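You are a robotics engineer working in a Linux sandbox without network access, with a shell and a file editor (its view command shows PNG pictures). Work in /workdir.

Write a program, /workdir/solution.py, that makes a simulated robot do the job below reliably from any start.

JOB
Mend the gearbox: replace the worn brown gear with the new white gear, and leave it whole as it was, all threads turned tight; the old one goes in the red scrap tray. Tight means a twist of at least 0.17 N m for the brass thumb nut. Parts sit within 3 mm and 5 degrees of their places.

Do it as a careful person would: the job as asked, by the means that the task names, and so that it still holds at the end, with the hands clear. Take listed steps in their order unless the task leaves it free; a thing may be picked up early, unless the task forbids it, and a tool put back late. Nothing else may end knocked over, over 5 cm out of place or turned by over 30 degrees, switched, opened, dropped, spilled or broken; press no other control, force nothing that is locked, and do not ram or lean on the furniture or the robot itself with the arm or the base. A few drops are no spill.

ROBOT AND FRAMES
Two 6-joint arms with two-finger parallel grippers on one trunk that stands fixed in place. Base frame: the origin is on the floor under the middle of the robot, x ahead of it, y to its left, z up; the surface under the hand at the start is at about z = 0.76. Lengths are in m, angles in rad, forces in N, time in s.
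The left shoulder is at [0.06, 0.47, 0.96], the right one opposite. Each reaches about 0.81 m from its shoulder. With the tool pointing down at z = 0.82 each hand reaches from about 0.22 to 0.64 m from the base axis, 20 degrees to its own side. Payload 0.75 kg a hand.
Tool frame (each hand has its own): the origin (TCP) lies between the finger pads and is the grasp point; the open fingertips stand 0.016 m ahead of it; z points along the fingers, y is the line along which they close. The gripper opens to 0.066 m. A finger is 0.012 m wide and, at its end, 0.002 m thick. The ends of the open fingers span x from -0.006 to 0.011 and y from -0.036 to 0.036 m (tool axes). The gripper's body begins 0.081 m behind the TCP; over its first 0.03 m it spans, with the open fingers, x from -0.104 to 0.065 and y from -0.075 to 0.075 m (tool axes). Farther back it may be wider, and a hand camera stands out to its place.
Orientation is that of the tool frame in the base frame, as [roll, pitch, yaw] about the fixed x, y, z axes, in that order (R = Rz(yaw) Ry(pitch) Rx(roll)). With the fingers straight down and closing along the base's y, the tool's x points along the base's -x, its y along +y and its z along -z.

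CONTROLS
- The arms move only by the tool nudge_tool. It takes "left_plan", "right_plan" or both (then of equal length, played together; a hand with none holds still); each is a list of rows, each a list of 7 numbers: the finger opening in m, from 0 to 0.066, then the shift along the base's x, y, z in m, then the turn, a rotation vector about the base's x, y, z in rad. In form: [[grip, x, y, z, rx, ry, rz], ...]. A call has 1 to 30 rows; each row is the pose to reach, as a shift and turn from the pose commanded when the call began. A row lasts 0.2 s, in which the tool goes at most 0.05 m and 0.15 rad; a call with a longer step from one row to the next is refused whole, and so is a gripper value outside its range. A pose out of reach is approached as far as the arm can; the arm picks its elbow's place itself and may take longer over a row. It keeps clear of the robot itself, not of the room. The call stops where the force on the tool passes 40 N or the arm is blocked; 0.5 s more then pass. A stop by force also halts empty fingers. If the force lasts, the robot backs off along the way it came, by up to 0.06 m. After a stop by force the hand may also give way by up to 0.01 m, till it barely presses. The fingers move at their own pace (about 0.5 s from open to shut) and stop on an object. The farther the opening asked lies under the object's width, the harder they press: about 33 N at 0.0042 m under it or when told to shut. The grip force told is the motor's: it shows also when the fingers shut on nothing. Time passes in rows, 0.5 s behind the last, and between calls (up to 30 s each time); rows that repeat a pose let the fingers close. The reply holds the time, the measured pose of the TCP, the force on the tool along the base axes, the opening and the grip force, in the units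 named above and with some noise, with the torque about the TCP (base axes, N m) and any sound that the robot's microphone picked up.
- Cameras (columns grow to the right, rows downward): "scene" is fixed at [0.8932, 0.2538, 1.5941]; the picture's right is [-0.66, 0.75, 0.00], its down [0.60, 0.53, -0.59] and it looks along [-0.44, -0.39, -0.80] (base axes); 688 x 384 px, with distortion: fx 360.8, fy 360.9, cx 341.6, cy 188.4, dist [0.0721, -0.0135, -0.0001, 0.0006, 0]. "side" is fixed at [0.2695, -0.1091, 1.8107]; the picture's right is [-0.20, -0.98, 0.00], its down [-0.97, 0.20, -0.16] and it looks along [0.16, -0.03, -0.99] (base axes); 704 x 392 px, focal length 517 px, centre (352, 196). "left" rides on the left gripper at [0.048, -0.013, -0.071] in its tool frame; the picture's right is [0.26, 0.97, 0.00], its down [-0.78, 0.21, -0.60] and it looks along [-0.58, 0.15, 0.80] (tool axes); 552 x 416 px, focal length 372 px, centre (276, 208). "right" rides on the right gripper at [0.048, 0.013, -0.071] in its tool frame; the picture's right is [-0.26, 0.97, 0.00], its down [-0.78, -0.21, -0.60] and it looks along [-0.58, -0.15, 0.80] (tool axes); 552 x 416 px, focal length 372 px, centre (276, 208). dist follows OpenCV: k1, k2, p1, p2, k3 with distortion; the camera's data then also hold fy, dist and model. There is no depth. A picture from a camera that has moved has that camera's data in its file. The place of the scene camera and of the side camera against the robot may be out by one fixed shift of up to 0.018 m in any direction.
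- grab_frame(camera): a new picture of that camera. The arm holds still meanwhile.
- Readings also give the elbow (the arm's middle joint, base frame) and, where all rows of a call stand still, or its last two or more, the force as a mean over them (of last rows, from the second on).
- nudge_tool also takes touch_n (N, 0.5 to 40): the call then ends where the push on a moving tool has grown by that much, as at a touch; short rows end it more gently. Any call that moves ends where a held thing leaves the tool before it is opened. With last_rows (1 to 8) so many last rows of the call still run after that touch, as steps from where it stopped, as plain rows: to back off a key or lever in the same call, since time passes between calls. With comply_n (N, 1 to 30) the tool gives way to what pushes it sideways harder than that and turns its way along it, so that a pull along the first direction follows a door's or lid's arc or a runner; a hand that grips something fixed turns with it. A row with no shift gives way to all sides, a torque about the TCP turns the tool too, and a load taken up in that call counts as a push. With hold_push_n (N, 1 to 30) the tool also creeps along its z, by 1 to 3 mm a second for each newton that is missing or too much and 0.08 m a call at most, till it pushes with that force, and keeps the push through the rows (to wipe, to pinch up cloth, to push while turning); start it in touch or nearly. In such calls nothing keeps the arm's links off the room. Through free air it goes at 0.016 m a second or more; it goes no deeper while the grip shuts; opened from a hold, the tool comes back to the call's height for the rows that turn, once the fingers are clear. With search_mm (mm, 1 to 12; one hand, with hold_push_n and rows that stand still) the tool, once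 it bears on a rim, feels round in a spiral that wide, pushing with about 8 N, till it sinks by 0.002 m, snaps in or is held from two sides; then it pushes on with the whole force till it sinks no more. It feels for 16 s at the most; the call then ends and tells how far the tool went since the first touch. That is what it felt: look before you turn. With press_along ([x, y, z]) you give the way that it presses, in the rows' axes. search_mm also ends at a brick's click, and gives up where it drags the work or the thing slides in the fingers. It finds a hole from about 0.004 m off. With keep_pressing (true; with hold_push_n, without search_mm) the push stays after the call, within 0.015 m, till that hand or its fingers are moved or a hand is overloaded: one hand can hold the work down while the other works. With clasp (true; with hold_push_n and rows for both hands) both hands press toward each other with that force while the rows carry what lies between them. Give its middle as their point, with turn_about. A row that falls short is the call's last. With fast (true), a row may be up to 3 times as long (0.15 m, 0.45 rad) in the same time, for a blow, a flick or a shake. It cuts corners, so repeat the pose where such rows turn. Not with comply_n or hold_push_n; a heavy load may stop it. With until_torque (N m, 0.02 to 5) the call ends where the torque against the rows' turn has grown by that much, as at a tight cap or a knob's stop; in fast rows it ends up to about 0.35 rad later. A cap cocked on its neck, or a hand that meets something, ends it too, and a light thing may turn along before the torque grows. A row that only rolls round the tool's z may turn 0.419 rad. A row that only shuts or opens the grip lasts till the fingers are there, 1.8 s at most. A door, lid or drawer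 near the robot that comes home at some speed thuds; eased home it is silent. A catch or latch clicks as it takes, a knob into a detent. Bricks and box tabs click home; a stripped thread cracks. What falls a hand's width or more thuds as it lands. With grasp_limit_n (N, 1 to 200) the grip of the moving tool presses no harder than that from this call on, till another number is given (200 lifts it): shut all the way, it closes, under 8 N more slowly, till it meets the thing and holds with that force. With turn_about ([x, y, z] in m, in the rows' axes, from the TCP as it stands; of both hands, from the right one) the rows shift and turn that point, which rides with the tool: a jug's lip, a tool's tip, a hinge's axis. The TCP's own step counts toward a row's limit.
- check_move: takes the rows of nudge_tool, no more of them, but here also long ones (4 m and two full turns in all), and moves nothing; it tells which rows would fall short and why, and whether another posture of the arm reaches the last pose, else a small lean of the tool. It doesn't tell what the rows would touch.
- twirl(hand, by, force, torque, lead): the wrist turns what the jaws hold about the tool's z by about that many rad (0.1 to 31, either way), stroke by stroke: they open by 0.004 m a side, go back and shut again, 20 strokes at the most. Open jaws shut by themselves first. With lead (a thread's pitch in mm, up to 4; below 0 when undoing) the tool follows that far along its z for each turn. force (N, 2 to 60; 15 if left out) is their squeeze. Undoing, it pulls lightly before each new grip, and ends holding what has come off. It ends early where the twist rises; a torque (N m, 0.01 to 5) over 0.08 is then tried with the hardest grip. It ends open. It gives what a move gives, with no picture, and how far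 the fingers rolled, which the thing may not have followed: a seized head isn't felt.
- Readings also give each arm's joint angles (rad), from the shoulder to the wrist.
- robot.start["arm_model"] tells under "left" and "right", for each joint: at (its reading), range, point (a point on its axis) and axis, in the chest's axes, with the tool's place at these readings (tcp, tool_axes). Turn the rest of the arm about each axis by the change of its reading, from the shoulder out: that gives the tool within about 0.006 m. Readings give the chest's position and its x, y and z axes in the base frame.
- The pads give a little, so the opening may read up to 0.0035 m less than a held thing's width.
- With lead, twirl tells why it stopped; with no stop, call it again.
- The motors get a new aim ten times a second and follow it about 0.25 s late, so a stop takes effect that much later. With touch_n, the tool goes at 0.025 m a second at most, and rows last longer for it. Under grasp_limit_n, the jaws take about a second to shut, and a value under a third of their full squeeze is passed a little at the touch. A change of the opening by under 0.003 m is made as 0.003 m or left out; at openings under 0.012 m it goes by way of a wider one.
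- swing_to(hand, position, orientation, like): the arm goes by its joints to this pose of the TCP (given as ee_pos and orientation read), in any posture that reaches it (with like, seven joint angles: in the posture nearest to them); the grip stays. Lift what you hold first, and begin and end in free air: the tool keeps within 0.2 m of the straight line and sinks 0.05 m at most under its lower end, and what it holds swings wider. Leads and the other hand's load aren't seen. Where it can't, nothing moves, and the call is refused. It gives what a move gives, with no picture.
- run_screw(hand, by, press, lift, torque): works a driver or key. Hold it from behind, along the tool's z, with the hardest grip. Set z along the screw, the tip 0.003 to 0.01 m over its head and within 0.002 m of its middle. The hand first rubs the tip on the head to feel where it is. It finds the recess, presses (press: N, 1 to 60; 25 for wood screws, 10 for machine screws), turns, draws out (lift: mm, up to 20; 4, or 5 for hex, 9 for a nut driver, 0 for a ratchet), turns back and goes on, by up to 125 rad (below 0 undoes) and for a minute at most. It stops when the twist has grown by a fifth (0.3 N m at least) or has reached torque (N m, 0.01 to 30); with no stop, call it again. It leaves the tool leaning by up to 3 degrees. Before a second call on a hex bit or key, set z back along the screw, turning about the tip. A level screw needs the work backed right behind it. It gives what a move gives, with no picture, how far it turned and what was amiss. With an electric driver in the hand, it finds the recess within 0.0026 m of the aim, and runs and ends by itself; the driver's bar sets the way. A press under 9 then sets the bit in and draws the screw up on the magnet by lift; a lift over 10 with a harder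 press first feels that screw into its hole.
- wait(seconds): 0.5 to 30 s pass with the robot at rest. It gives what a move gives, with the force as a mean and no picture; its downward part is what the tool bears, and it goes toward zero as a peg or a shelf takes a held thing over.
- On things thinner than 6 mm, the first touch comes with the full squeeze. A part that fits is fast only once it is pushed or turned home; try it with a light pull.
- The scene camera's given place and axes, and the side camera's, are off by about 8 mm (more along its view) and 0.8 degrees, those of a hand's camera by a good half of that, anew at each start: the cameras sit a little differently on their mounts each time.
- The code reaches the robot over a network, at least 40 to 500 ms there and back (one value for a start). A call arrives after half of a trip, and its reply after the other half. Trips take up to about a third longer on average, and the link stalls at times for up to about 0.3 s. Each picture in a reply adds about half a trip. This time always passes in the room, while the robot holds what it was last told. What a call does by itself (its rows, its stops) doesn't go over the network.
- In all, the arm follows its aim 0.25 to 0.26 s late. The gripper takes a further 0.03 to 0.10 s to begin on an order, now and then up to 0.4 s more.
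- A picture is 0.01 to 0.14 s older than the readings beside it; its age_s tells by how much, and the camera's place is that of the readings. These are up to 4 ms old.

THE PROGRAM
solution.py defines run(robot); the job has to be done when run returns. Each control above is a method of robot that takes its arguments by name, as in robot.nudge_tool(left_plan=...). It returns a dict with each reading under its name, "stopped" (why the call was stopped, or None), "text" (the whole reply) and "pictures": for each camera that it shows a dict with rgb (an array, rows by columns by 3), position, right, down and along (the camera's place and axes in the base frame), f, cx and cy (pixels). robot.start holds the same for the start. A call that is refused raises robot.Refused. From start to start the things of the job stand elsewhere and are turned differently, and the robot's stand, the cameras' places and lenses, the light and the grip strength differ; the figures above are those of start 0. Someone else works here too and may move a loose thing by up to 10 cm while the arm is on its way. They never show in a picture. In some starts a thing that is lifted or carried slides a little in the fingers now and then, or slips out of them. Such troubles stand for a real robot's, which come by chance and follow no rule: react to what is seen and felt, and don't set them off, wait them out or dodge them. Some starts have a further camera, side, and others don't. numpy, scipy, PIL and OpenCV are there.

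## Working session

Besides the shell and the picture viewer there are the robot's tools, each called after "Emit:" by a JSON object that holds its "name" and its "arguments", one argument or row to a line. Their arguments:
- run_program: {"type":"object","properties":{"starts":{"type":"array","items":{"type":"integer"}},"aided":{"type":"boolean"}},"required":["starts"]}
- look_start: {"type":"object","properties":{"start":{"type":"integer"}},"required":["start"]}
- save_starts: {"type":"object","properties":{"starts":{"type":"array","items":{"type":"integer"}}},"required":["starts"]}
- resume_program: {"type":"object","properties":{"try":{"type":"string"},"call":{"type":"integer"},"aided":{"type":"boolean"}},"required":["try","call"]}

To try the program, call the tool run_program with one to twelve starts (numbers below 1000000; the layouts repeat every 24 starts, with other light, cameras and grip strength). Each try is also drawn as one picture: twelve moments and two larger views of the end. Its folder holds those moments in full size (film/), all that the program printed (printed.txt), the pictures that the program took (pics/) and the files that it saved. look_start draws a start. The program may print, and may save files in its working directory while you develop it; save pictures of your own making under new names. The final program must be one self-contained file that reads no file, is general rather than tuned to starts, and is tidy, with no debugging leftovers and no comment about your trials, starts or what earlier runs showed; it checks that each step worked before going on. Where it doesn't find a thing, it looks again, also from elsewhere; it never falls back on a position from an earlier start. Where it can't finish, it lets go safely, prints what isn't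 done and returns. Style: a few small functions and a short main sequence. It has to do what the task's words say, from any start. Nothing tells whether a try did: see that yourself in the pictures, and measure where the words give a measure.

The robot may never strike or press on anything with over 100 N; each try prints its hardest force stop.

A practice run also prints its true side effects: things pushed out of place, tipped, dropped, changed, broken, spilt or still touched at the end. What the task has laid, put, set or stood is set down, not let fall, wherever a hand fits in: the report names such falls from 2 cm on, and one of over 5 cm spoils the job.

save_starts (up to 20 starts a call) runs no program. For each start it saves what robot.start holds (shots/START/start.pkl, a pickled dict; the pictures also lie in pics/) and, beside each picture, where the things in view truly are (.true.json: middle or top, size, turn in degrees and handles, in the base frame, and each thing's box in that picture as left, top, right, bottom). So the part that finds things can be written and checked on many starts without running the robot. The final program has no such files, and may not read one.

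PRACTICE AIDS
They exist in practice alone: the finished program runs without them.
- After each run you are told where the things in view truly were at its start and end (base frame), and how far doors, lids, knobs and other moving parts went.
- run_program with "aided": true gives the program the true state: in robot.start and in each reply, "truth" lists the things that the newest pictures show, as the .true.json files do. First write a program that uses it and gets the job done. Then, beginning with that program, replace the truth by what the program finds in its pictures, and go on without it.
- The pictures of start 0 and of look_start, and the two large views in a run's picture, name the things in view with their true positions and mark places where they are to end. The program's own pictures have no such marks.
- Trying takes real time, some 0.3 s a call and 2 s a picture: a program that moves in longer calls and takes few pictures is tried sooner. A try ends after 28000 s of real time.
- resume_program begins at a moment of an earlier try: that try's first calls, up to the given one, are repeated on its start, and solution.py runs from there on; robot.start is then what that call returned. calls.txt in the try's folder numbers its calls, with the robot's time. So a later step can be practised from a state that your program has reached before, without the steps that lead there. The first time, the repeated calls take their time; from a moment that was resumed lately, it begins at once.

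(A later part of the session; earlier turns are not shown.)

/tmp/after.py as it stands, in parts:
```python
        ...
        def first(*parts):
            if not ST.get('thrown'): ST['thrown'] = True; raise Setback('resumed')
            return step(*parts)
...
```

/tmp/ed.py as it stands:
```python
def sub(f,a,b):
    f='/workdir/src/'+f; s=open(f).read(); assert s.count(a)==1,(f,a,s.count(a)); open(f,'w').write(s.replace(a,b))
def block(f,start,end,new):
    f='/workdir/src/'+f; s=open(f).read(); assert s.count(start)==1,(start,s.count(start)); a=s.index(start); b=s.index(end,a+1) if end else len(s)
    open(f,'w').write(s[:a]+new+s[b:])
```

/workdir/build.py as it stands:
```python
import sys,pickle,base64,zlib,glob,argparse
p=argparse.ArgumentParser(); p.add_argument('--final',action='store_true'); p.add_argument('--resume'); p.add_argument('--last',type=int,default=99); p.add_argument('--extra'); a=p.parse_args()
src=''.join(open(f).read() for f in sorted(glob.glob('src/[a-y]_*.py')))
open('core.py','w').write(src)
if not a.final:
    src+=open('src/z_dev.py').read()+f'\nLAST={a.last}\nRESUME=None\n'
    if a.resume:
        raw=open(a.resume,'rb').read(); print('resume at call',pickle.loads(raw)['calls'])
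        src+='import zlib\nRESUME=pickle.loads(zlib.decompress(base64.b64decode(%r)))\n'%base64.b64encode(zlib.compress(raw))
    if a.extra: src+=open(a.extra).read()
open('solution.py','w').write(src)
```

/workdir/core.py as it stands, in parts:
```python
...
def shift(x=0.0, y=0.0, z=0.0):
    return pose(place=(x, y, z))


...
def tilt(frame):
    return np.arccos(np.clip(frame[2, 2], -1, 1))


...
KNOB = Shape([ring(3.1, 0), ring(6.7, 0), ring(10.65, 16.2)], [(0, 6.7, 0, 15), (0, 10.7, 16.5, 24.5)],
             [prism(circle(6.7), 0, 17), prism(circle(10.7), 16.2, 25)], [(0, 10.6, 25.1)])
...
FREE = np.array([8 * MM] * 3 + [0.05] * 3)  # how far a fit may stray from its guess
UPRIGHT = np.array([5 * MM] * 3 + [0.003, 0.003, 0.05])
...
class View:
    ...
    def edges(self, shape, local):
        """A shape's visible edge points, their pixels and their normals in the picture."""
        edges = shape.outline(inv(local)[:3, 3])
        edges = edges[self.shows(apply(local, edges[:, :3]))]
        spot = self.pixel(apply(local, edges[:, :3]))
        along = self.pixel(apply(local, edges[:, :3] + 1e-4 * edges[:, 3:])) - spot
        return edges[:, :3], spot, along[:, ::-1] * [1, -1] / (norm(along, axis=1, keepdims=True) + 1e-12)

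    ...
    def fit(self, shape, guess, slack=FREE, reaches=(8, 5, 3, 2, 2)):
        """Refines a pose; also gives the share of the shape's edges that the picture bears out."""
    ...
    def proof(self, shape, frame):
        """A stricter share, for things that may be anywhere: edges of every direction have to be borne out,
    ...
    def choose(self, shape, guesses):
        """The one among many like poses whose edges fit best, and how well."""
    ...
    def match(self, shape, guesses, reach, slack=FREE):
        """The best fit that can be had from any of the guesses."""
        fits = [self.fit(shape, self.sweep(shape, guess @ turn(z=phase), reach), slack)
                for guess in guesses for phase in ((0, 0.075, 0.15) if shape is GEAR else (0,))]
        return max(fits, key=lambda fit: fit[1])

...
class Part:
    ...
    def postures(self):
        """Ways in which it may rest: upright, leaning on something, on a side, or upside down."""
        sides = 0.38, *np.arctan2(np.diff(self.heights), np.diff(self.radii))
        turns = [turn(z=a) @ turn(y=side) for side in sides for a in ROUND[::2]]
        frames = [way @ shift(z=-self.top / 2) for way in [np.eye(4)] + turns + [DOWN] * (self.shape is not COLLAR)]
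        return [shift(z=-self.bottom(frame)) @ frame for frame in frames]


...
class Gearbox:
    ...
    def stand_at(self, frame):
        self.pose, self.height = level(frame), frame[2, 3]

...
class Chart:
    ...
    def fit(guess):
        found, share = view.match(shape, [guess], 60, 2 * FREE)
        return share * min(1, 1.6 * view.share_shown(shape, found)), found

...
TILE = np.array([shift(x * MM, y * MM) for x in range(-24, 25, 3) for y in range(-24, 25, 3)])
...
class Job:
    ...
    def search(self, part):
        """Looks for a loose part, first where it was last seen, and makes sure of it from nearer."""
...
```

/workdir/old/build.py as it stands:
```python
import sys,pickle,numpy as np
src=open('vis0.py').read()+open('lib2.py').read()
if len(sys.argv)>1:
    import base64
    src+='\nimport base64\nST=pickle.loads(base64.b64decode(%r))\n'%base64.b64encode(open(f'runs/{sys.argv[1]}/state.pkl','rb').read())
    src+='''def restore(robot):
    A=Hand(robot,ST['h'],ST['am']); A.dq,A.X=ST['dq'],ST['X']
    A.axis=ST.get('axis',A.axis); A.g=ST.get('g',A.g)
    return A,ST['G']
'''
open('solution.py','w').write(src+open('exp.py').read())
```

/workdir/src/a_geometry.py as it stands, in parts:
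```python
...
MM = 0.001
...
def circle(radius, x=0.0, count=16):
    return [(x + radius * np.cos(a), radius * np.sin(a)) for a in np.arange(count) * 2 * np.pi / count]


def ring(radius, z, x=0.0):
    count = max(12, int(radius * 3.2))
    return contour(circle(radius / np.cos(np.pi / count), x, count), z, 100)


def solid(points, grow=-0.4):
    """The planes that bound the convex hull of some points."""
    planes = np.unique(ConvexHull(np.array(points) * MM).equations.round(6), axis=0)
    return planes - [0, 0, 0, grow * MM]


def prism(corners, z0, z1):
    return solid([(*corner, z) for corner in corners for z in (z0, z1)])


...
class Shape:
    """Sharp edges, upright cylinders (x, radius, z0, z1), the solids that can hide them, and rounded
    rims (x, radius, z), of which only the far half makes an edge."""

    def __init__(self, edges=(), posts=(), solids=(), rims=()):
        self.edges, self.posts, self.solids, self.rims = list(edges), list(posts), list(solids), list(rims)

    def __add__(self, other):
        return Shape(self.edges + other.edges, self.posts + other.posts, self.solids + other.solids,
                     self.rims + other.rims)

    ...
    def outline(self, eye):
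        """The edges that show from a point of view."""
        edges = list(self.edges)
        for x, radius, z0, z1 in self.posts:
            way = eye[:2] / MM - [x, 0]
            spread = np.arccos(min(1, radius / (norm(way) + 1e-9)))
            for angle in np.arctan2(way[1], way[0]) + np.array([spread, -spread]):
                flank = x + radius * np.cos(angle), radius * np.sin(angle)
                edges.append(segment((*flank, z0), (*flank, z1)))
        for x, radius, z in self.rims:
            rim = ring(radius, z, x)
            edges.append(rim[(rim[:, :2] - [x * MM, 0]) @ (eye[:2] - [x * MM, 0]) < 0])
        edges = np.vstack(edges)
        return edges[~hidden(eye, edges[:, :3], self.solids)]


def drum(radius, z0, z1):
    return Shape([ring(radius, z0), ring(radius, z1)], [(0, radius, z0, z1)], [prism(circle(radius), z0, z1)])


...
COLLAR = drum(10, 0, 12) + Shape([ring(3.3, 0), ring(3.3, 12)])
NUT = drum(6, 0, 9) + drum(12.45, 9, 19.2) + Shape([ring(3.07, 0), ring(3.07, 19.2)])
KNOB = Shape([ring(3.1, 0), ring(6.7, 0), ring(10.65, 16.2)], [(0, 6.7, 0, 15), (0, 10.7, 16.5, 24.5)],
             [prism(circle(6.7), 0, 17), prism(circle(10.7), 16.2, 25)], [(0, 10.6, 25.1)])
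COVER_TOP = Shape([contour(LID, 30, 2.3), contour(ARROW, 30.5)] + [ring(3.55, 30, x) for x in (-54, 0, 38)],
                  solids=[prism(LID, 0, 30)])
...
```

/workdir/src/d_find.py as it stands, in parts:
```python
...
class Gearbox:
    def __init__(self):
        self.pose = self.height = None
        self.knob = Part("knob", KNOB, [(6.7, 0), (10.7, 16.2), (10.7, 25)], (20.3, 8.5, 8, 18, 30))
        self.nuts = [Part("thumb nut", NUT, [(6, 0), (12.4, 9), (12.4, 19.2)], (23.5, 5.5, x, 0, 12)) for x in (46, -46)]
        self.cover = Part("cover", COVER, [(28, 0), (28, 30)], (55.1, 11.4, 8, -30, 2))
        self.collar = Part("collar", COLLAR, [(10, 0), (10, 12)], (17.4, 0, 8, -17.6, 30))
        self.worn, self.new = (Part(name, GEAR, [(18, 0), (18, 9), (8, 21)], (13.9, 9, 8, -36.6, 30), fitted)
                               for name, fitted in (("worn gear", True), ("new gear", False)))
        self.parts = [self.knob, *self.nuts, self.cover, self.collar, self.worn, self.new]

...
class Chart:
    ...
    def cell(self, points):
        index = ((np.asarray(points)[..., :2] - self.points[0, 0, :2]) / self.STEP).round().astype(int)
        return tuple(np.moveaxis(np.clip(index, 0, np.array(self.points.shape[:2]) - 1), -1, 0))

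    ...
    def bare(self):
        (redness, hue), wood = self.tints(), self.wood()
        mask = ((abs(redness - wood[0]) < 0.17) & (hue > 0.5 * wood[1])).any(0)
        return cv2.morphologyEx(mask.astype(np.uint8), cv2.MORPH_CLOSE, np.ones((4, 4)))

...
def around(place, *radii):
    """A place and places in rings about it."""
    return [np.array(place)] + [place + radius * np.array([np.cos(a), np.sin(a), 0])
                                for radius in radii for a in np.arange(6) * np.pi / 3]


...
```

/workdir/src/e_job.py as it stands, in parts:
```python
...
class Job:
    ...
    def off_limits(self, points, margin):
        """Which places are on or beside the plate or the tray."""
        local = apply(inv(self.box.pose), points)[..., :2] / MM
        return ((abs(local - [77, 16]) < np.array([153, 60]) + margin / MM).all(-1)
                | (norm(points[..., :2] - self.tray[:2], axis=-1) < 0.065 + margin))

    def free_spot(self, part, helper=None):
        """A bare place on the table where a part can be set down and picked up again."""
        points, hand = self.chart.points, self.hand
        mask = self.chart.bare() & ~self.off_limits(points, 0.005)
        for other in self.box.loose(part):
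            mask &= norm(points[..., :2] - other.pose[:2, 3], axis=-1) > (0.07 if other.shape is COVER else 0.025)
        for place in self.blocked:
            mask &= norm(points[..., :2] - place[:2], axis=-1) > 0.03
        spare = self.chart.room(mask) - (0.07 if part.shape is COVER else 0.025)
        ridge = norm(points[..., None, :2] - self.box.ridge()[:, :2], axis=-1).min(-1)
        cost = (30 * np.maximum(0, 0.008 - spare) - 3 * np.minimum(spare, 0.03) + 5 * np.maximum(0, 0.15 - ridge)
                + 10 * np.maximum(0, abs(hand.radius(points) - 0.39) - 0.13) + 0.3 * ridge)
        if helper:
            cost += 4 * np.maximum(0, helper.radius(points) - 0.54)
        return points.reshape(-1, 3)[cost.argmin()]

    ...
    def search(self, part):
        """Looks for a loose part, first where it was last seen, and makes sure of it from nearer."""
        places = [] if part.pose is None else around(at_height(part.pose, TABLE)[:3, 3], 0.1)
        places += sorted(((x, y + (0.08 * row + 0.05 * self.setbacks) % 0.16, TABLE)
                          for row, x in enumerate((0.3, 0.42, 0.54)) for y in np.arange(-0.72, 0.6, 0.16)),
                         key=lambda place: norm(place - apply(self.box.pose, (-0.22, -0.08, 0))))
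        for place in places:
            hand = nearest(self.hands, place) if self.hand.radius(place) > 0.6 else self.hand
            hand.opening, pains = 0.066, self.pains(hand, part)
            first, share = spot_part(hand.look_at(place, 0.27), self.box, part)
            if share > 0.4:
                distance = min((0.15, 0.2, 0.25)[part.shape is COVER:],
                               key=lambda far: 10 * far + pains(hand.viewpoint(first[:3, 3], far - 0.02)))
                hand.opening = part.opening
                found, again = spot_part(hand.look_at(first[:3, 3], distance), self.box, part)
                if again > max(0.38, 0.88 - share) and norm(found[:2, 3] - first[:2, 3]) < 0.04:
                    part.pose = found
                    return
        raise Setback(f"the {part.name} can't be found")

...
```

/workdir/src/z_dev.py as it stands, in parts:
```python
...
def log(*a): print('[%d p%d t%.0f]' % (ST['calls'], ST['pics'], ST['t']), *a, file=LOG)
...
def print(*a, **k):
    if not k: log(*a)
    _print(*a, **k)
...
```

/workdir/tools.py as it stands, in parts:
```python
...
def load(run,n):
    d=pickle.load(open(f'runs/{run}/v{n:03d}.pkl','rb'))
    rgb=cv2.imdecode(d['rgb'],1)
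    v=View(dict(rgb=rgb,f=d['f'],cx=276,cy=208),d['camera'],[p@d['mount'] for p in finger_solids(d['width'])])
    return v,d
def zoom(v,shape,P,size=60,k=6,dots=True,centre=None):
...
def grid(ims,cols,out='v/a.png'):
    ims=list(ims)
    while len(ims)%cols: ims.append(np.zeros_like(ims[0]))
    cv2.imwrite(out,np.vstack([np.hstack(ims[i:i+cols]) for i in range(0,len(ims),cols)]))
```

```bash
cd /workdir; python - <<'E'
import sys; sys.path.insert(0,'/tmp')
from ed import *
sub('a_geometry.py','NUT = drum(6, 0, 9) + drum(12.45, 9, 19.2) + Shape([ring(3.07, 0), ring(3.07, 19.2)])','NUT = drum(6.9, 1, 9) + drum(12.45, 9, 19.2) + Shape([ring(3.07, 1), ring(3.07, 19.2)])')
sub('d_find.py','NUT, [(6, 0), (12.4, 9), (12.4, 19.2)]','NUT, [(6.9, 1), (12.4, 9), (12.4, 19.2)]')
E
sed -n '90,172p' runs/031_start46/log.txt | sed 's/  */ /g' | cut -c1-150; python - <<'E'
import cv2,sys
sys.path.insert(0,'/workdir')
from tools import *
ims=[cv2.resize(load('031_start46',n)[0].rgb[:,:,::-1],None,fx=.75,fy=.75,interpolation=cv2.INTER_AREA) for n in range(30,46)]
for k,im in enumerate(ims): cv2.putText(im,str(30+k),(5,25),0,.8,(0,255,255),2)
grid(ims,4)
E
```

```text
[56 p27 t129] settle miss [ 0.9 0.2 -0.4] l G [ 8. 0.9 66.7] z[-0.1 0.1] F[ 4.3 -4.1 4.1] w36.0
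[57 p28 t129] track box 0.86 at [460.5 90.8 842.7] yaw -82.8 
[58 p28 t133] line miss [0.7 0.6 2.4] l G [ 7.5 0.8 47.5] z[0.1 0.2] F[ 2.2 -2. 3. ] w36.0
[59 p28 t134] line miss [0.4 0.6 0.6] l G [ 7.4 0.5 45.7] z[0.1 0.2] F[-7.7 8.3 -1.5] w36.0
[60 p28 t136] grip l G [ 7.5 -0.1 45.7] z[0.1 0.2] F[-3.8 4.8 0.4] w20.2 ff 33.5
[61 p29 t136] fit KNOB 0.74 at [461.4 83.3 860.8] tilt 0.2 yaw -82.8
[61 p29 t136] hold [ 0.11 -0.07 27.5 ] tilt [-0.08 0.02]
[62 p29 t139] SOUND ['heard: pop, thud'] [('heard', 'pop, thud')]
[62 p29 t139] DROP knob step 2 lift 18
[63 p29 t140] Setback: the knob slipped out of the fingers
[65 p29 t143] grip l G [10.6 2.4 63.5] z[0.7 0.6] F[ 9.1 -8.3 -1.2] w45.9 ff 0.1
[66 p29 t145] grip l G [10.8 2.4 63. ] z[0.8 0.6] F[ 5.5 -4.9 -1.6] w55.8 ff 0.0
[67 p29 t148] line miss [ 2.6 -3. 11.8] l G [ 13.5 4.2 114.8] z[1.9 1.3] F[-7.1 6.6 -1.7] w55.8
[69 p30 t151] track box 0.93 at [459.8 90.9 842.7] tilt 0.0 yaw -82.6
[71 p31 t154] track box 0.89 at [460.2 90.8 842.6] yaw -82.6 
[71 p31 t154] match KNOB 0.22 at [462.1 83.8 858.2] tilt 0.0 yaw -82.6
[71 p31 t154] ON PIN knob [-0.81 0.98 15.67] 0.22 tilt 0.0
[73 p32 t158] spot knob 0.37 at [552. 109.9 763.2] tilt 74.2
[75 p33 t163] spot knob 0.36 at [579.2 113.5 764.2] tilt 87.6
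[77 p34 t169] spot knob 0.40 at [683.4 173.8 767.4] tilt 25.2
[79 p35 t176] spot knob 0.33 at [692.5 140. 765.1] tilt 23.2
[81 p36 t181] spot knob 0.28 at [501.5 119.8 769.1] tilt 74.2
[83 p37 t186] spot knob 0.34 at [524.7 -21.4 769.6] tilt 25.3
[85 p38 t192] spot knob 0.34 at [516.9 9.2 768.7] tilt 22.4
[88 p39 t204] spot knob 0.39 at [536.8 64. 760.5] tilt 73.6
[91 p40 t214] spot knob 0.20 at [285.5 359.2 775.7] tilt 76.9
[93 p41 t220] spot knob 0.14 at [579.7 404.7 766.4] tilt 74.2
[95 p42 t226] spot knob 0.36 at [546.9 111.9 765. ] tilt 75.4
[97 p43 t232] spot knob 0.39 at [290.3 373.7 763.3] tilt 22.1
[99 p44 t239] spot knob 0.32 at [446.8 136.4 778.1] tilt 90.3
[101 p45 t245] spot knob 0.46 at [690.5 273. 770.8] tilt 3.0
[102 p45 t251] STOP stopped in row 10 (left hand): the force on the tool passed its limit at 40 N (the readings are from after the stop); the commande
[102 p45 t251] Setback: the left hand ran into something
[103 p45 t253] grip l W [658.2 278.4 857.7] z[18.5 -6. ] F[-8.6 3.3 -2.7] w45.8 ff 0.0
[104 p45 t256] line miss [ 0. 0.9 -2.1] l W [645.3 283.5 893.3] z[18.2 -6. ] F[16. -7.1 -1.6] w45.8
[106 p46 t260] track box 0.94 at [459.7 91. 842.5] tilt 0.1 yaw -82.7
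[108 p47 t263] track box 0.92 at [460.4 90.7 842.4] yaw -82.6 
[108 p47 t263] match KNOB 0.21 at [462.1 84.3 862.6] tilt 0.0 yaw -82.6
[108 p47 t263] ON PIN knob [-1.44 0.78 20.23] 0.21 tilt 0.0
[110 p48 t267] spot knob 0.43 at [557.9 109.4 757.3] tilt 25.7
[112 p49 t273] spot knob 0.30 at [574.2 105.6 769.6] tilt 90.2
[114 p50 t277] spot knob 0.41 at [556.4 109.6 765. ] tilt 20.9
[116 p51 t282] spot knob 0.34 at [550.7 113. 764.8] tilt 75.4
[118 p52 t287] spot knob 0.42 at [559.5 107.7 754.3] tilt 22.5
[120 p53 t293] spot knob 0.37 at [582.2 111.7 758.5] tilt 91.9
[122 p54 t298] spot knob 0.32 at [547.6 118.6 765.7] tilt 4.2
[124 p55 t304] spot knob 0.29 at [467.7 -13.9 772.6] tilt 74.7
[126 p56 t309] spot knob 0.32 at [525.2 11.5 762.3] tilt 23.5
[129 p57 t322] spot knob 0.40 at [541.9 64.9 760.5] tilt 20.5
[131 p58 t327] spot knob 0.31 at [549.7 70.2 757.9] tilt 19.7
[134 p59 t337] spot knob 0.29 at [270.4 366.9 768.3] tilt 73.2
[136 p60 t343] spot knob 0.30 at [541.9 118.3 763.3] tilt 20.4
[138 p61 t349] spot knob 0.38 at [456.6 121.6 766.1] tilt 21.6
[140 p62 t355] spot knob 0.23 at [581.8 407. 766.9] tilt 21.4
[142 p63 t361] spot knob 0.45 at [692. 270.3 774.2] tilt 20.0
[144 p64 t368] spot knob 0.29 at [685.2 281.3 771.7] tilt 23.8
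[146 p65 t374] spot knob 0.35 at [304.6 360.7 763.9] tilt 76.1
[148 p66 t381] spot knob 0.33 at [558.7 116.8 764.8] tilt 22.1
[150 p67 t387] spot knob 0.34 at [568.8 126.9 770.9] tilt 90.0
[152 p68 t394] spot knob 0.37 at [677.2 479.7 768. ] tilt 22.5
[154 p69 t401] spot knob 0.34 at [330.4 83.2 763.9] tilt 22.1
[156 p70 t409] spot knob 0.31 at [580.1 641.5 769.9] tilt 20.2
[158 p71 t416] spot knob 0.44 at [561.2 110.5 752.8] tilt 21.3
[160 p72 t422] spot knob 0.30 at [556.8 117.7 764.1] tilt 0.3
[163 p73 t433] spot knob 0.37 at [502.2 74.8 770.1] tilt 21.7
[166 p74 t442] spot knob 0.25 at [509. 684.9 765.5] tilt 0.9
[168 p75 t449] spot knob 0.41 at [574.6 656.2 776.2] tilt 88.2
[170 p76 t455] spot knob 0.34 at [572.5 672. 760.8] tilt 1.1
[173 p77 t464] spot knob 0.39 at [450.2 -75.7 768.2] tilt 22.7
[175 p78 t470] spot knob 0.32 at [ 695.5 -107.8 769.9] tilt 22.1
[177 p79 t476] spot knob 0.38 at [499.1 -55.9 767.4] tilt 21.1
[179 p80 t482] spot knob 0.32 at [ 423.4 -104.1 765.4] tilt 22.4
[181 p81 t488] spot knob 0.40 at [ 661.6 -229.7 766.8] tilt 76.7
[183 p82 t495] spot knob 0.27 at [ 685.2 -197.7 766.3] tilt 73.9
[185 p83 t500] spot knob 0.34 at [ 556. -320.9 775. ] tilt 89.8
[187 p84 t505] spot knob 0.28 at [ 486.8 -501.4 766.9] tilt 22.1
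[189 p85 t512] spot knob 0.24 at [ 620.5 -376.7 778.9] tilt 88.5
[191 p86 t517] spot knob 0.31 at [ 564.1 -601.8 766.2] tilt 20.9
[193 p87 t523] spot knob 0.29 at [ 404.7 -750.6 770.4] tilt 77.9
[195 p88 t529] spot knob 0.32 at [ 635.6 -694.2 769.2] tilt 21.3
[197 p89 t534] spot knob 0.33 at [ 524.4 -731.1 776.2] tilt 89.5
[197 p89 t534] Setback: the knob can't be found
[198 p89 t539] grip r W [ 385.2 -657.1 942.3] z[-0.4 0.2] F[ 7.6 -3.1 0. ] w65.9 ff 0.1
```

View /workdir/v/a.png

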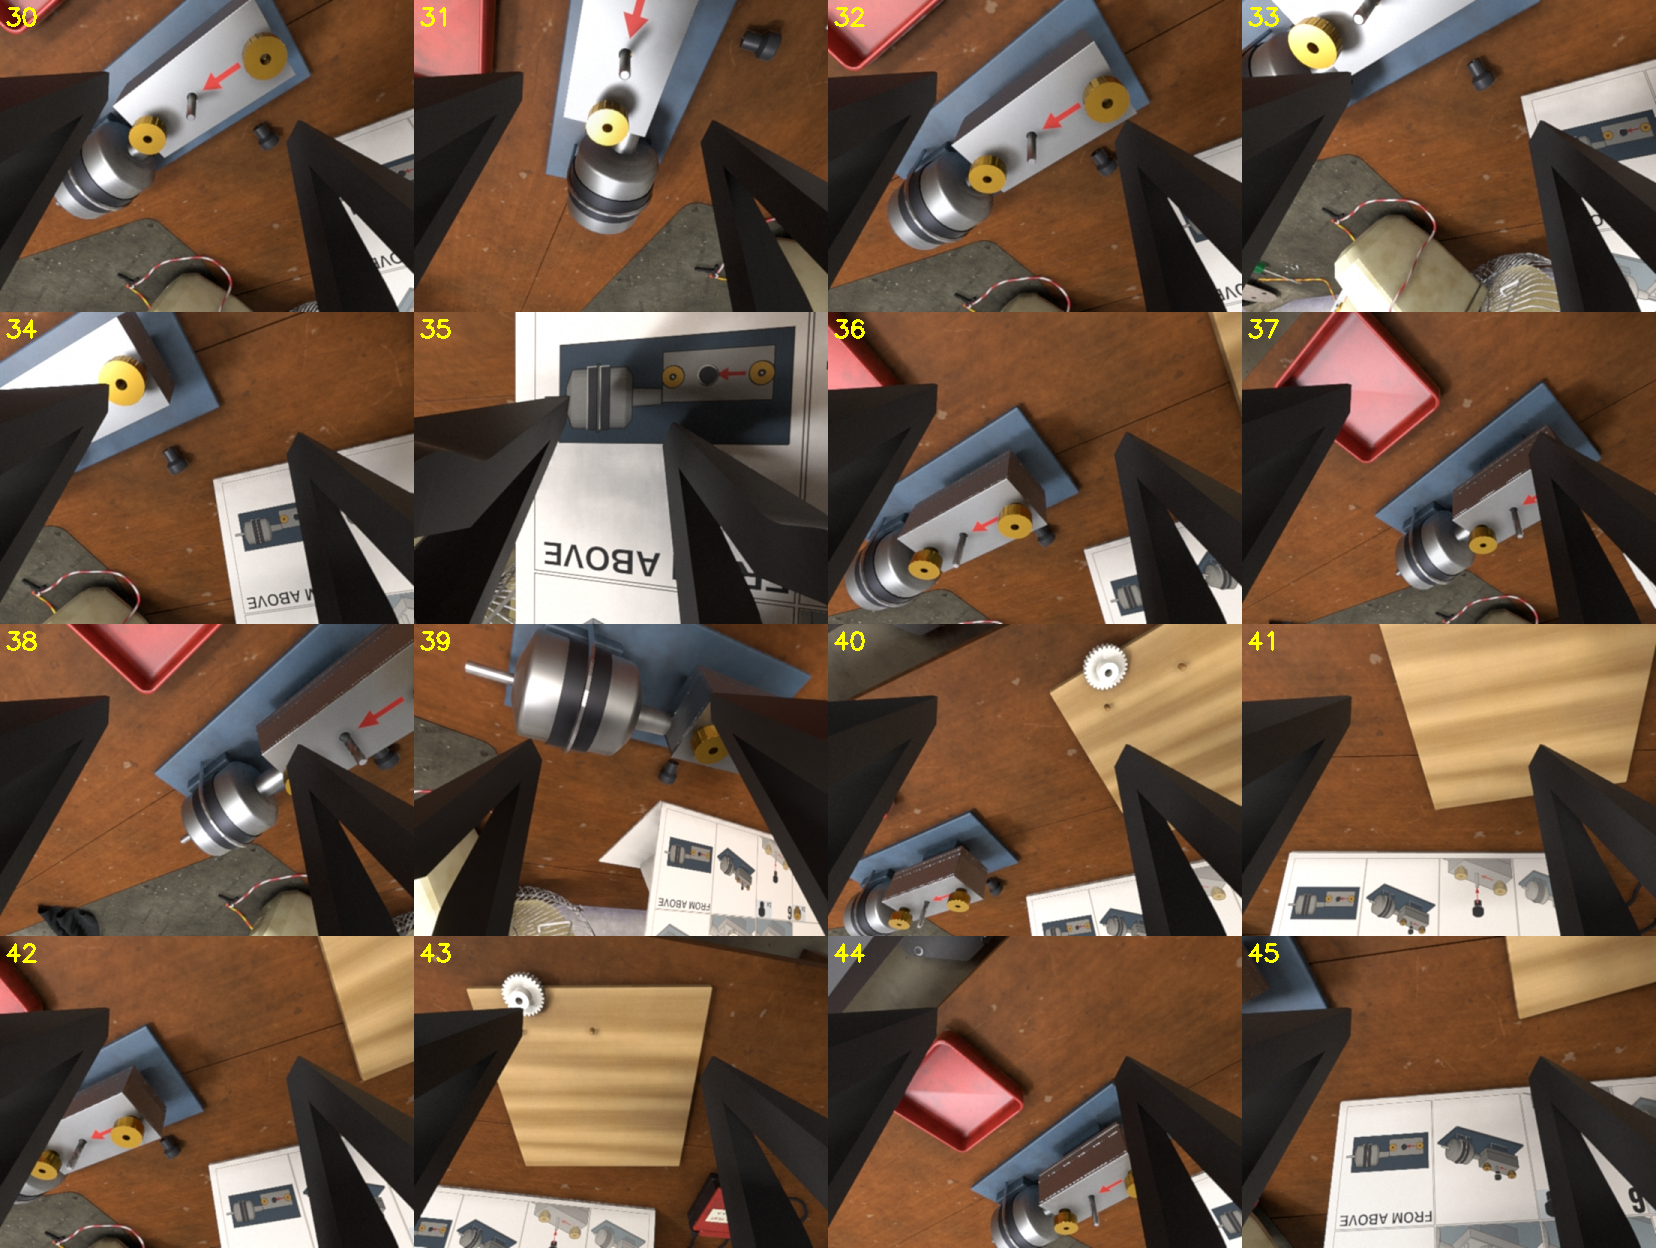

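```bash
cd /workdir; python build.py --final; cat > /tmp/n.py <<'E'
import sys; sys.path.insert(0,'/workdir')
from tools import *
import warnings; warnings.simplefilter('ignore')
ims=[]; raw=[]
for n in (31,33,49,72):
    v,d=load('031_start46',n); box=Gearbox(); box.stand_at(d['box'])
    part=box.knob
    G=[v.choose(KNOB,TILE@shift(.561,.099,.757)@p) for p in part.postures()]
    F=[v.match(KNOB,[g],3,FREE) for g,_ in G]
    k=int(np.argmax([v.proof(KNOB,f) for f,s in F])); f,s=F[k]
    print(n,s,v.proof(KNOB,f),f[:3,3]*1000,np.degrees(tilt(f)),f[:3,2],G[k][1])
    v.rgb=(255*(v.rgb/255.)**.55).astype(np.uint8)
    ims.append(zoom(v,KNOB,f,size=45,k=5)); raw.append(zoom(v,KNOB,f,size=45,k=5,dots=False))
grid(ims+raw,4)
print([t for t in d['truth'] if 'knob' in t['name']])
E
python /tmp/n.py
```

```text
31 0.5555555555555556 0.503729147387264 [554.4  109.2  760.02] 75.9114820691983 [0.96 0.14 0.24] 0.30622723314782424
33 0.5540540540540541 0.4591337067428837 [580.46 113.14 761.81] 87.60131618998821 [-1.    0.02  0.04] 0.29813257174160457
49 0.5205479452054794 0.40811531861085 [580.24 113.15 763.1 ] 94.33429474999589 [-1.    0.   -0.08] 0.2848706153086578
72 0.4606741573033708 0.36128861616080093 [552.84 111.81 759.85] 74.36479669464141 [0.96 0.04 0.27] 0.3008170936078152
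[{'name': 'pull knob', 'centre': [0.561, 0.099, 0.77], 'size': [0.022, 0.022, 0.026], 'yaw': 157.0, 'tilt': 76, 'foot_top_z': [0.754, 0.785]}]
```

View /workdir/v/a.png

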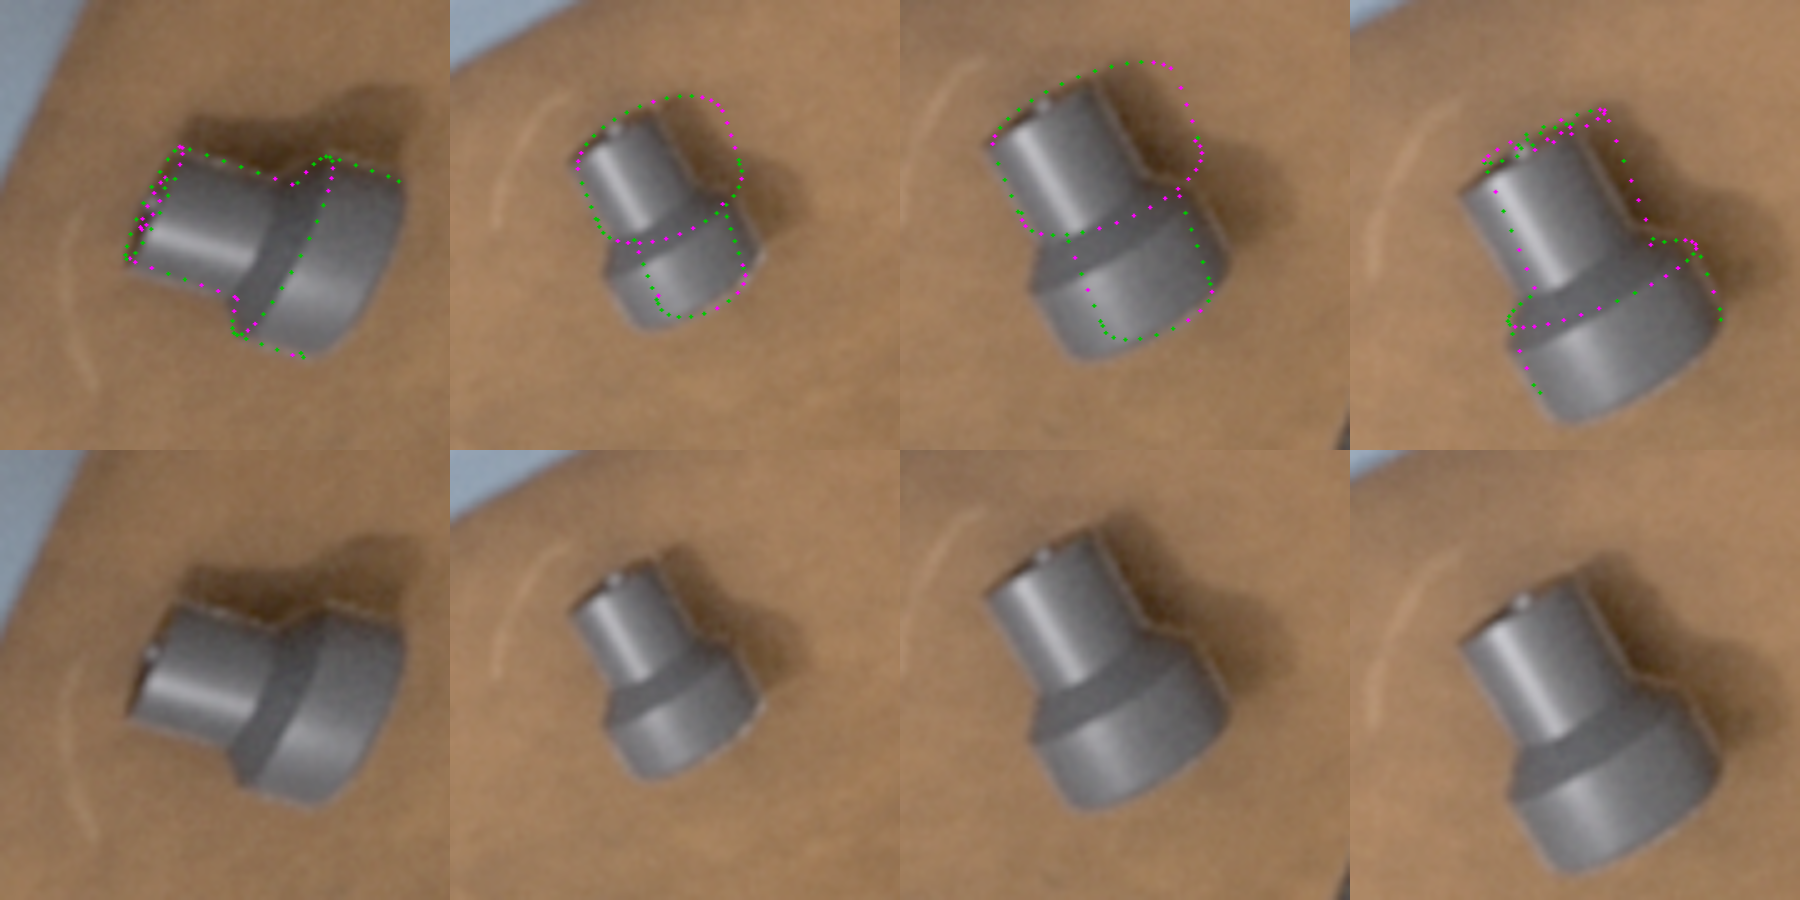

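```bash
cd /workdir; python - <<'E'
import sys; sys.path.insert(0,'/tmp')
from ed import *
sub('a_geometry.py','''            edges.append(rim[(rim[:, :2] - [x * MM, 0]) @ (eye[:2] - [x * MM, 0]) < 0])''','''            edges.append(rim[(rim[:, :2] - [x * MM, 0]) @ (eye[:2] - [x * MM, 0]) * (eye[2] - z * MM) < 0])''')
sub('a_geometry.py','of which only the far half makes an edge."""','of which only the half that is an outline makes an edge."""')
E
python build.py --final; cat > /tmp/n.py <<'E'
import sys,glob,re; sys.path.insert(0,'/workdir')
from tools import *
import warnings; warnings.simplefilter('ignore')
def knob(r,zc,zh,R,top,rt,z0=0,inner=True):
    return Shape([ring(3.1, z0), ring(r, z0), ring(R-.05, zh)]+[ring(r,zc)]*inner, [(0, r, z0, zc), (0, R, zh+.3, top-.6)],
             [prism(circle(r), z0, 17), solid([(*c,z) for q,z in ((r,zc),(R,zh),(R,top-.1)) for c in circle(q)])], [(0, rt, top)])
lying=[]
P=None
for n in (31,33,49,72,32,34):
    v,d=load('031_start46',n)
    if P is None:
        G=[v.choose(KNOB,TILE@shift(.561,.099,.757)@p)[0] for p in Gearbox().knob.postures()]
        P=max([v.match(KNOB,[g],3,FREE) for g in G],key=lambda f:f[1])[0]
    lying.append((v,v.match(knob(7,13,16.2,10.7,25.1,10.6),[P],10,FREE)[0]))
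up=[]
for r in sorted(glob.glob('runs/028_*'))[:8]:
    L=[l for l in open(r+'/log.txt') if re.search(r'(track|match) KNOB 0\.[6-9]',l)]
    for l in L[::2][:3]:
        n=int(re.search(r' p(\d+)',l).group(1)); xyz=np.array(re.search(r'at \[(.*)\]',l).group(1).split(),float)
        v,d=load(r[5:],n); up.append((v,shift(*xyz*MM)))
def score(S):
    a=[v.proof(S,v.fit(S,P,FREE,(3,2,2))[0]) for v,P in lying]; F=[v.fit(S,P,UPRIGHT,(3,2,2)) for v,P in up]
    return np.mean(a),np.mean([f[1] for f in F]),np.mean([f[0][2,3]-P[2,3] for f,(v,P) in zip(F,up)])*1000
print('old',score(KNOB))
x=np.array([7,13,16.2,10.7,25.1,10.6,0]); f=lambda x:sum(score(knob(*x))[:2]); best=f(x); print(score(knob(*x)))
for step in (1,.5,.25):
  for it in range(2):
    for k,sc in enumerate((.3,1,.6,.2,0,.3,.8)):
        for s in (1,-1):
            if not sc: continue
            y=x.copy(); y[k]+=s*step*sc; g=f(y)
            if g>best: x,best=y,g
  print(x,score(knob(*x)),score(knob(*x,inner=False)),flush=True)
S=knob(*x); ims=[]
for v,P in lying[:4]+up[:4]:
    P=v.fit(S,P,FREE if tilt(P)>1 else UPRIGHT)[0]; v.rgb=(255*(v.rgb/255.)**.55).astype(np.uint8); ims.append(zoom(v,S,P,size=55,k=4))
grid(ims,4)
E
python /tmp/n.py
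```

```text
old (np.float64(0.473197508273343), np.float64(0.7066029811882834), np.float64(-0.2410232578941895))
(np.float64(0.5589094232781529), np.float64(0.6631679760667991), np.float64(-0.7023330204717583))
[ 7.  12.  15.6 10.7 25.1 10.9  0. ] (np.float64(0.561002846530016), np.float64(0.7397836104542682), np.float64(-1.7833167612565428)) (np.float64(0.5445391417932589), np.float64(0.7393708137566418), np.float64(-1.7830007982525893))
[ 7.   12.   15.6  10.7  25.1  10.75  0.  ] (np.float64(0.5706682137481628), np.float64(0.7349075361610486), np.float64(-1.4017561301601484)) (np.float64(0.5652815469516542), np.float64(0.7351964938493872), np.float64(-1.4095045111986886))
[ 7.   12.25 15.75 10.7  25.1  10.68  0.  ] (np.float64(0.5839191554452032), np.float64(0.7275793960754388), np.float64(-1.1275426894608966)) (np.float64(0.5770743901763872), np.float64(0.7266299636708979), np.float64(-1.129235903144843))
```

View /workdir/v/a.png

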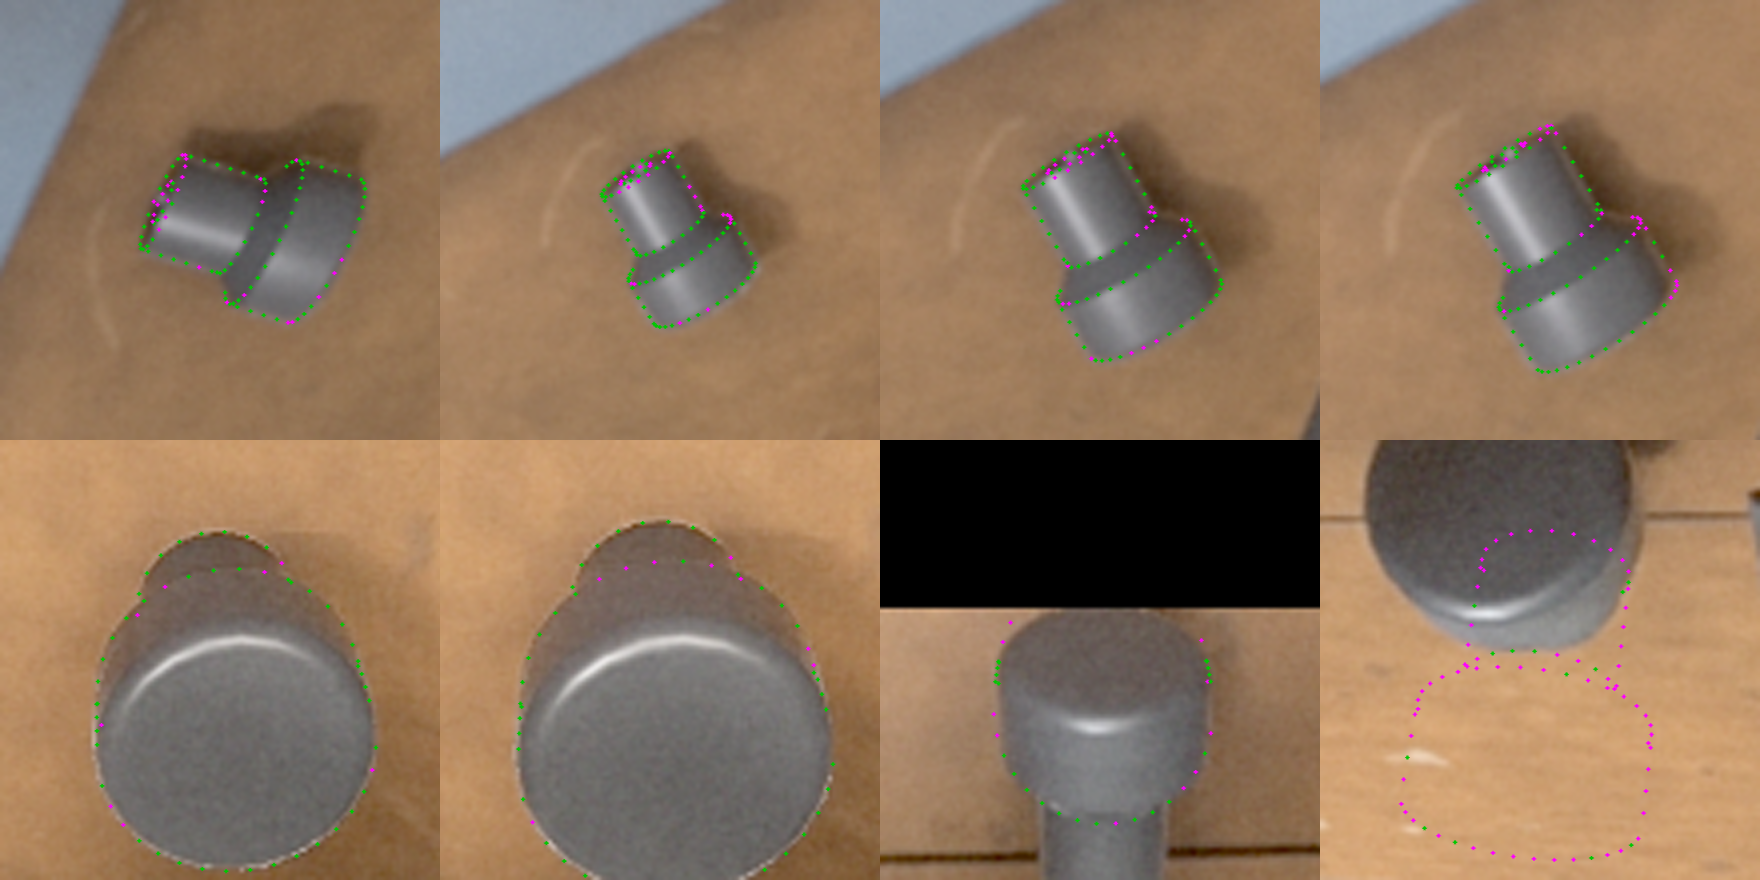

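```bash
cd /workdir; python - <<'E'
import sys; sys.path.insert(0,'/tmp')
from ed import *
block('a_geometry.py','KNOB = Shape(','COVER_TOP =','''KNOB = Shape([ring(3.1, 0), ring(7, 0), ring(7, 12.3), ring(10.65, 15.8)], [(0, 7, 0, 12.3), (0, 10.7, 16.1, 24.5)],
             [prism(circle(7), 0, 17), prism(circle(10.7), 15.8, 25)], [(0, 10.65, 25.1)])
''')
sub('d_find.py','[(6.7, 0), (10.7, 16.2), (10.7, 25)]','[(7, 0), (10.7, 15.8), (10.7, 25)]')
sub('e_job.py','''            if share > 0.4:
''','''            if share > 0.52 or share > 0.4 and self.in_the_open(first[:3, 3]):
''')
sub('e_job.py','''    def free_spot(self''','''    def in_the_open(self, place):
        """Whether a place is known to be clear of tall things other than the gearbox."""
        return self.off_limits(place, 0.02) or self.chart.bare()[self.chart.cell(around(place, 0.03))].sum() > 2

    def free_spot(self''')
E
grep -n "STEP\|Setback\|DROP\|FOUND\|PLAN\|FAILED\|STOP\|TIGHTEN" runs/031_start54/log.txt | sed 's/  */ /g' | cut -c1-130 | tail -42; grep "track box" runs/031_start54/log.txt | sed 's/tilt [0-9.]* //' | awk '{s=$0; sub(/.*at /,"",s); gsub(/[][]/,"",s); split(s,a," "); if (NR==1 || (a[1]-x)^2+(a[2]-y)^2>9) {print $1,$2,s}; x=a[1]; y=a[2]}' | tail -12
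```

```text
340:[321 p87 t670] FOUND cover [468.76 -37.71 816.54] tilt 3 G [ 13.16 -1.25 -26.17]
343:[321 p87 t670] PLAN 1.43 right tilt 3 31.252148559077124 [ 37.4 45.35 65.78 32.15 59.64 -77.98]
362:[339 p93 t710] STEP 6 take_off collar real 907 cpu 46
382:[360 p100 t756] STEP 7 scrap worn gear real 962 cpu 47
403:[385 p109 t808] STEP 8 put_on new gear real 1029 cpu 49
444:[412 p120 t861] STEP 9 put_on collar real 1104 cpu 51
457:[425 p125 t887] DROP collar step 9 lift 53
458:[426 p125 t889] Setback: the collar slipped out of the fingers
468:[438 p129 t913] FOUND collar [ 510.64 -410.32 759.49] tilt 1 G [384.68 -17.63 -85.2 ]
505:[462 p139 t968] STOP stopped in row 2 (right hand): it sank and bears again, or is held from two sides; the commanded pose is 
513:[466 p140 t976] STEP 10 put_on cover real 1252 cpu 56
537:[488 p149 t1023] STOP stopped in row 2 (right hand): it sank and bears again, or is held from two sides; the commanded pose is
546:[493 p150 t1033] STEP 11 put_on thumb nut real 1314 cpu 57
660:[586 p173 t1228] STOP stopped in row 6 (right hand): the held thing left the tool; the commanded pose is now the measured one
697:[617 p179 t1294] STOP stopped in row 25 (right hand): the held thing left the tool; the commanded pose is now the measured one
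699:[617 p179 t1294] TIGHTEN 0 False 2.33
718:[631 p183 t1328] STOP stopped in row 24 (right hand): the held thing left the tool; the commanded pose is now the measured one
720:[631 p183 t1328] TIGHTEN 0 False 2.20
747:[651 p188 t1370] STOP stopped in row 17 (right hand): the torque grew by the amount asked; the commanded pose is now the measu
749:[651 p188 t1370] TIGHTEN 0 True 1.47
770:[667 p192 t1401] STOP stopped in row 13 (right hand): the torque grew by the amount asked; the commanded pose is now the measu
772:[667 p192 t1401] TIGHTEN 1 True 0.50
825:[706 p202 t1472] TIGHTEN 2 False 0.27
831:[709 p203 t1478] STEP 12 put_on thumb nut real 1872 cpu 68
900:[770 p217 t1613] TIGHTEN 0 False 2.59
907:[776 p218 t1630] TIGHTEN 0 False 2.59
916:[784 p219 t1650] TIGHTEN 0 False 2.58
923:[790 p220 t1667] TIGHTEN 0 False 2.58
929:[796 p221 t1681] STOP stopped in row 12 (right hand): the torque grew by the amount asked; the commanded pose is now the measu
931:[796 p221 t1681] TIGHTEN 0 True 0.98
950:[810 p225 t1705] STOP stopped in row 4 (right hand): the torque grew by the amount asked; the commanded pose is now the measur
952:[810 p225 t1705] TIGHTEN 1 True 0.04
972:[824 p229 t1731] TIGHTEN 2 False 0.29
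978:[827 p230 t1737] STEP 13 put_on knob real 2307 cpu 75
1022:[856 p242 t1807] STOP stopped in row 2 (right hand): it sank and bears again, or is held from two sides; the commanded pose i
1031:[860 p244 t1816] Setback: the knob sits badly in the fingers
1048:[878 p250 t1856] FOUND knob [ 351.94 -289.26 771.31] tilt 95 G [ 262.67 -146.93 -73.44]
1051:[878 p250 t1856] PLAN 2.57 right tilt 95 35.098956818985066 [ 25.06 42.44 87.78 10.85 85.55 167.66]
1071:[903 p258 t1915] FOUND knob [ 476.13 -338.77 773.31] tilt 92 G [318.93 -25.65 -71.44]
1074:[903 p258 t1915] PLAN 1.95 right tilt 92 34.80264938352114 [ 34.73 27.92 118.6 -64.11 37.8 119.08]
1094:[924 p266 t1971] FOUND knob [ 480.56 -341.31 762.25] tilt 1 G [321.71 -21.36 -82.5 ]
1134:[951 p276 t2027] STEP 14 withdraw real 2752 cpu 113
[8 p4 458.7 -41.3 840.2 yaw -79.9
[10 p5 464.4 -28.2 846.8 yaw -79.8
[12 p6 467.3 -29.5 845.9 yaw -80.9
[16 p8 466.5 -27.1 841.9 yaw -80.9
[317 p85 468.  -24.5 842.7 yaw -81.1 
[343 p94 466.7 -27.8 844.2 yaw -81.0
[552 p167 477.8 -22.5 842.4 yaw -85.0 
[574 p172 485.3 -20.1 842.5 yaw -86.2 
```

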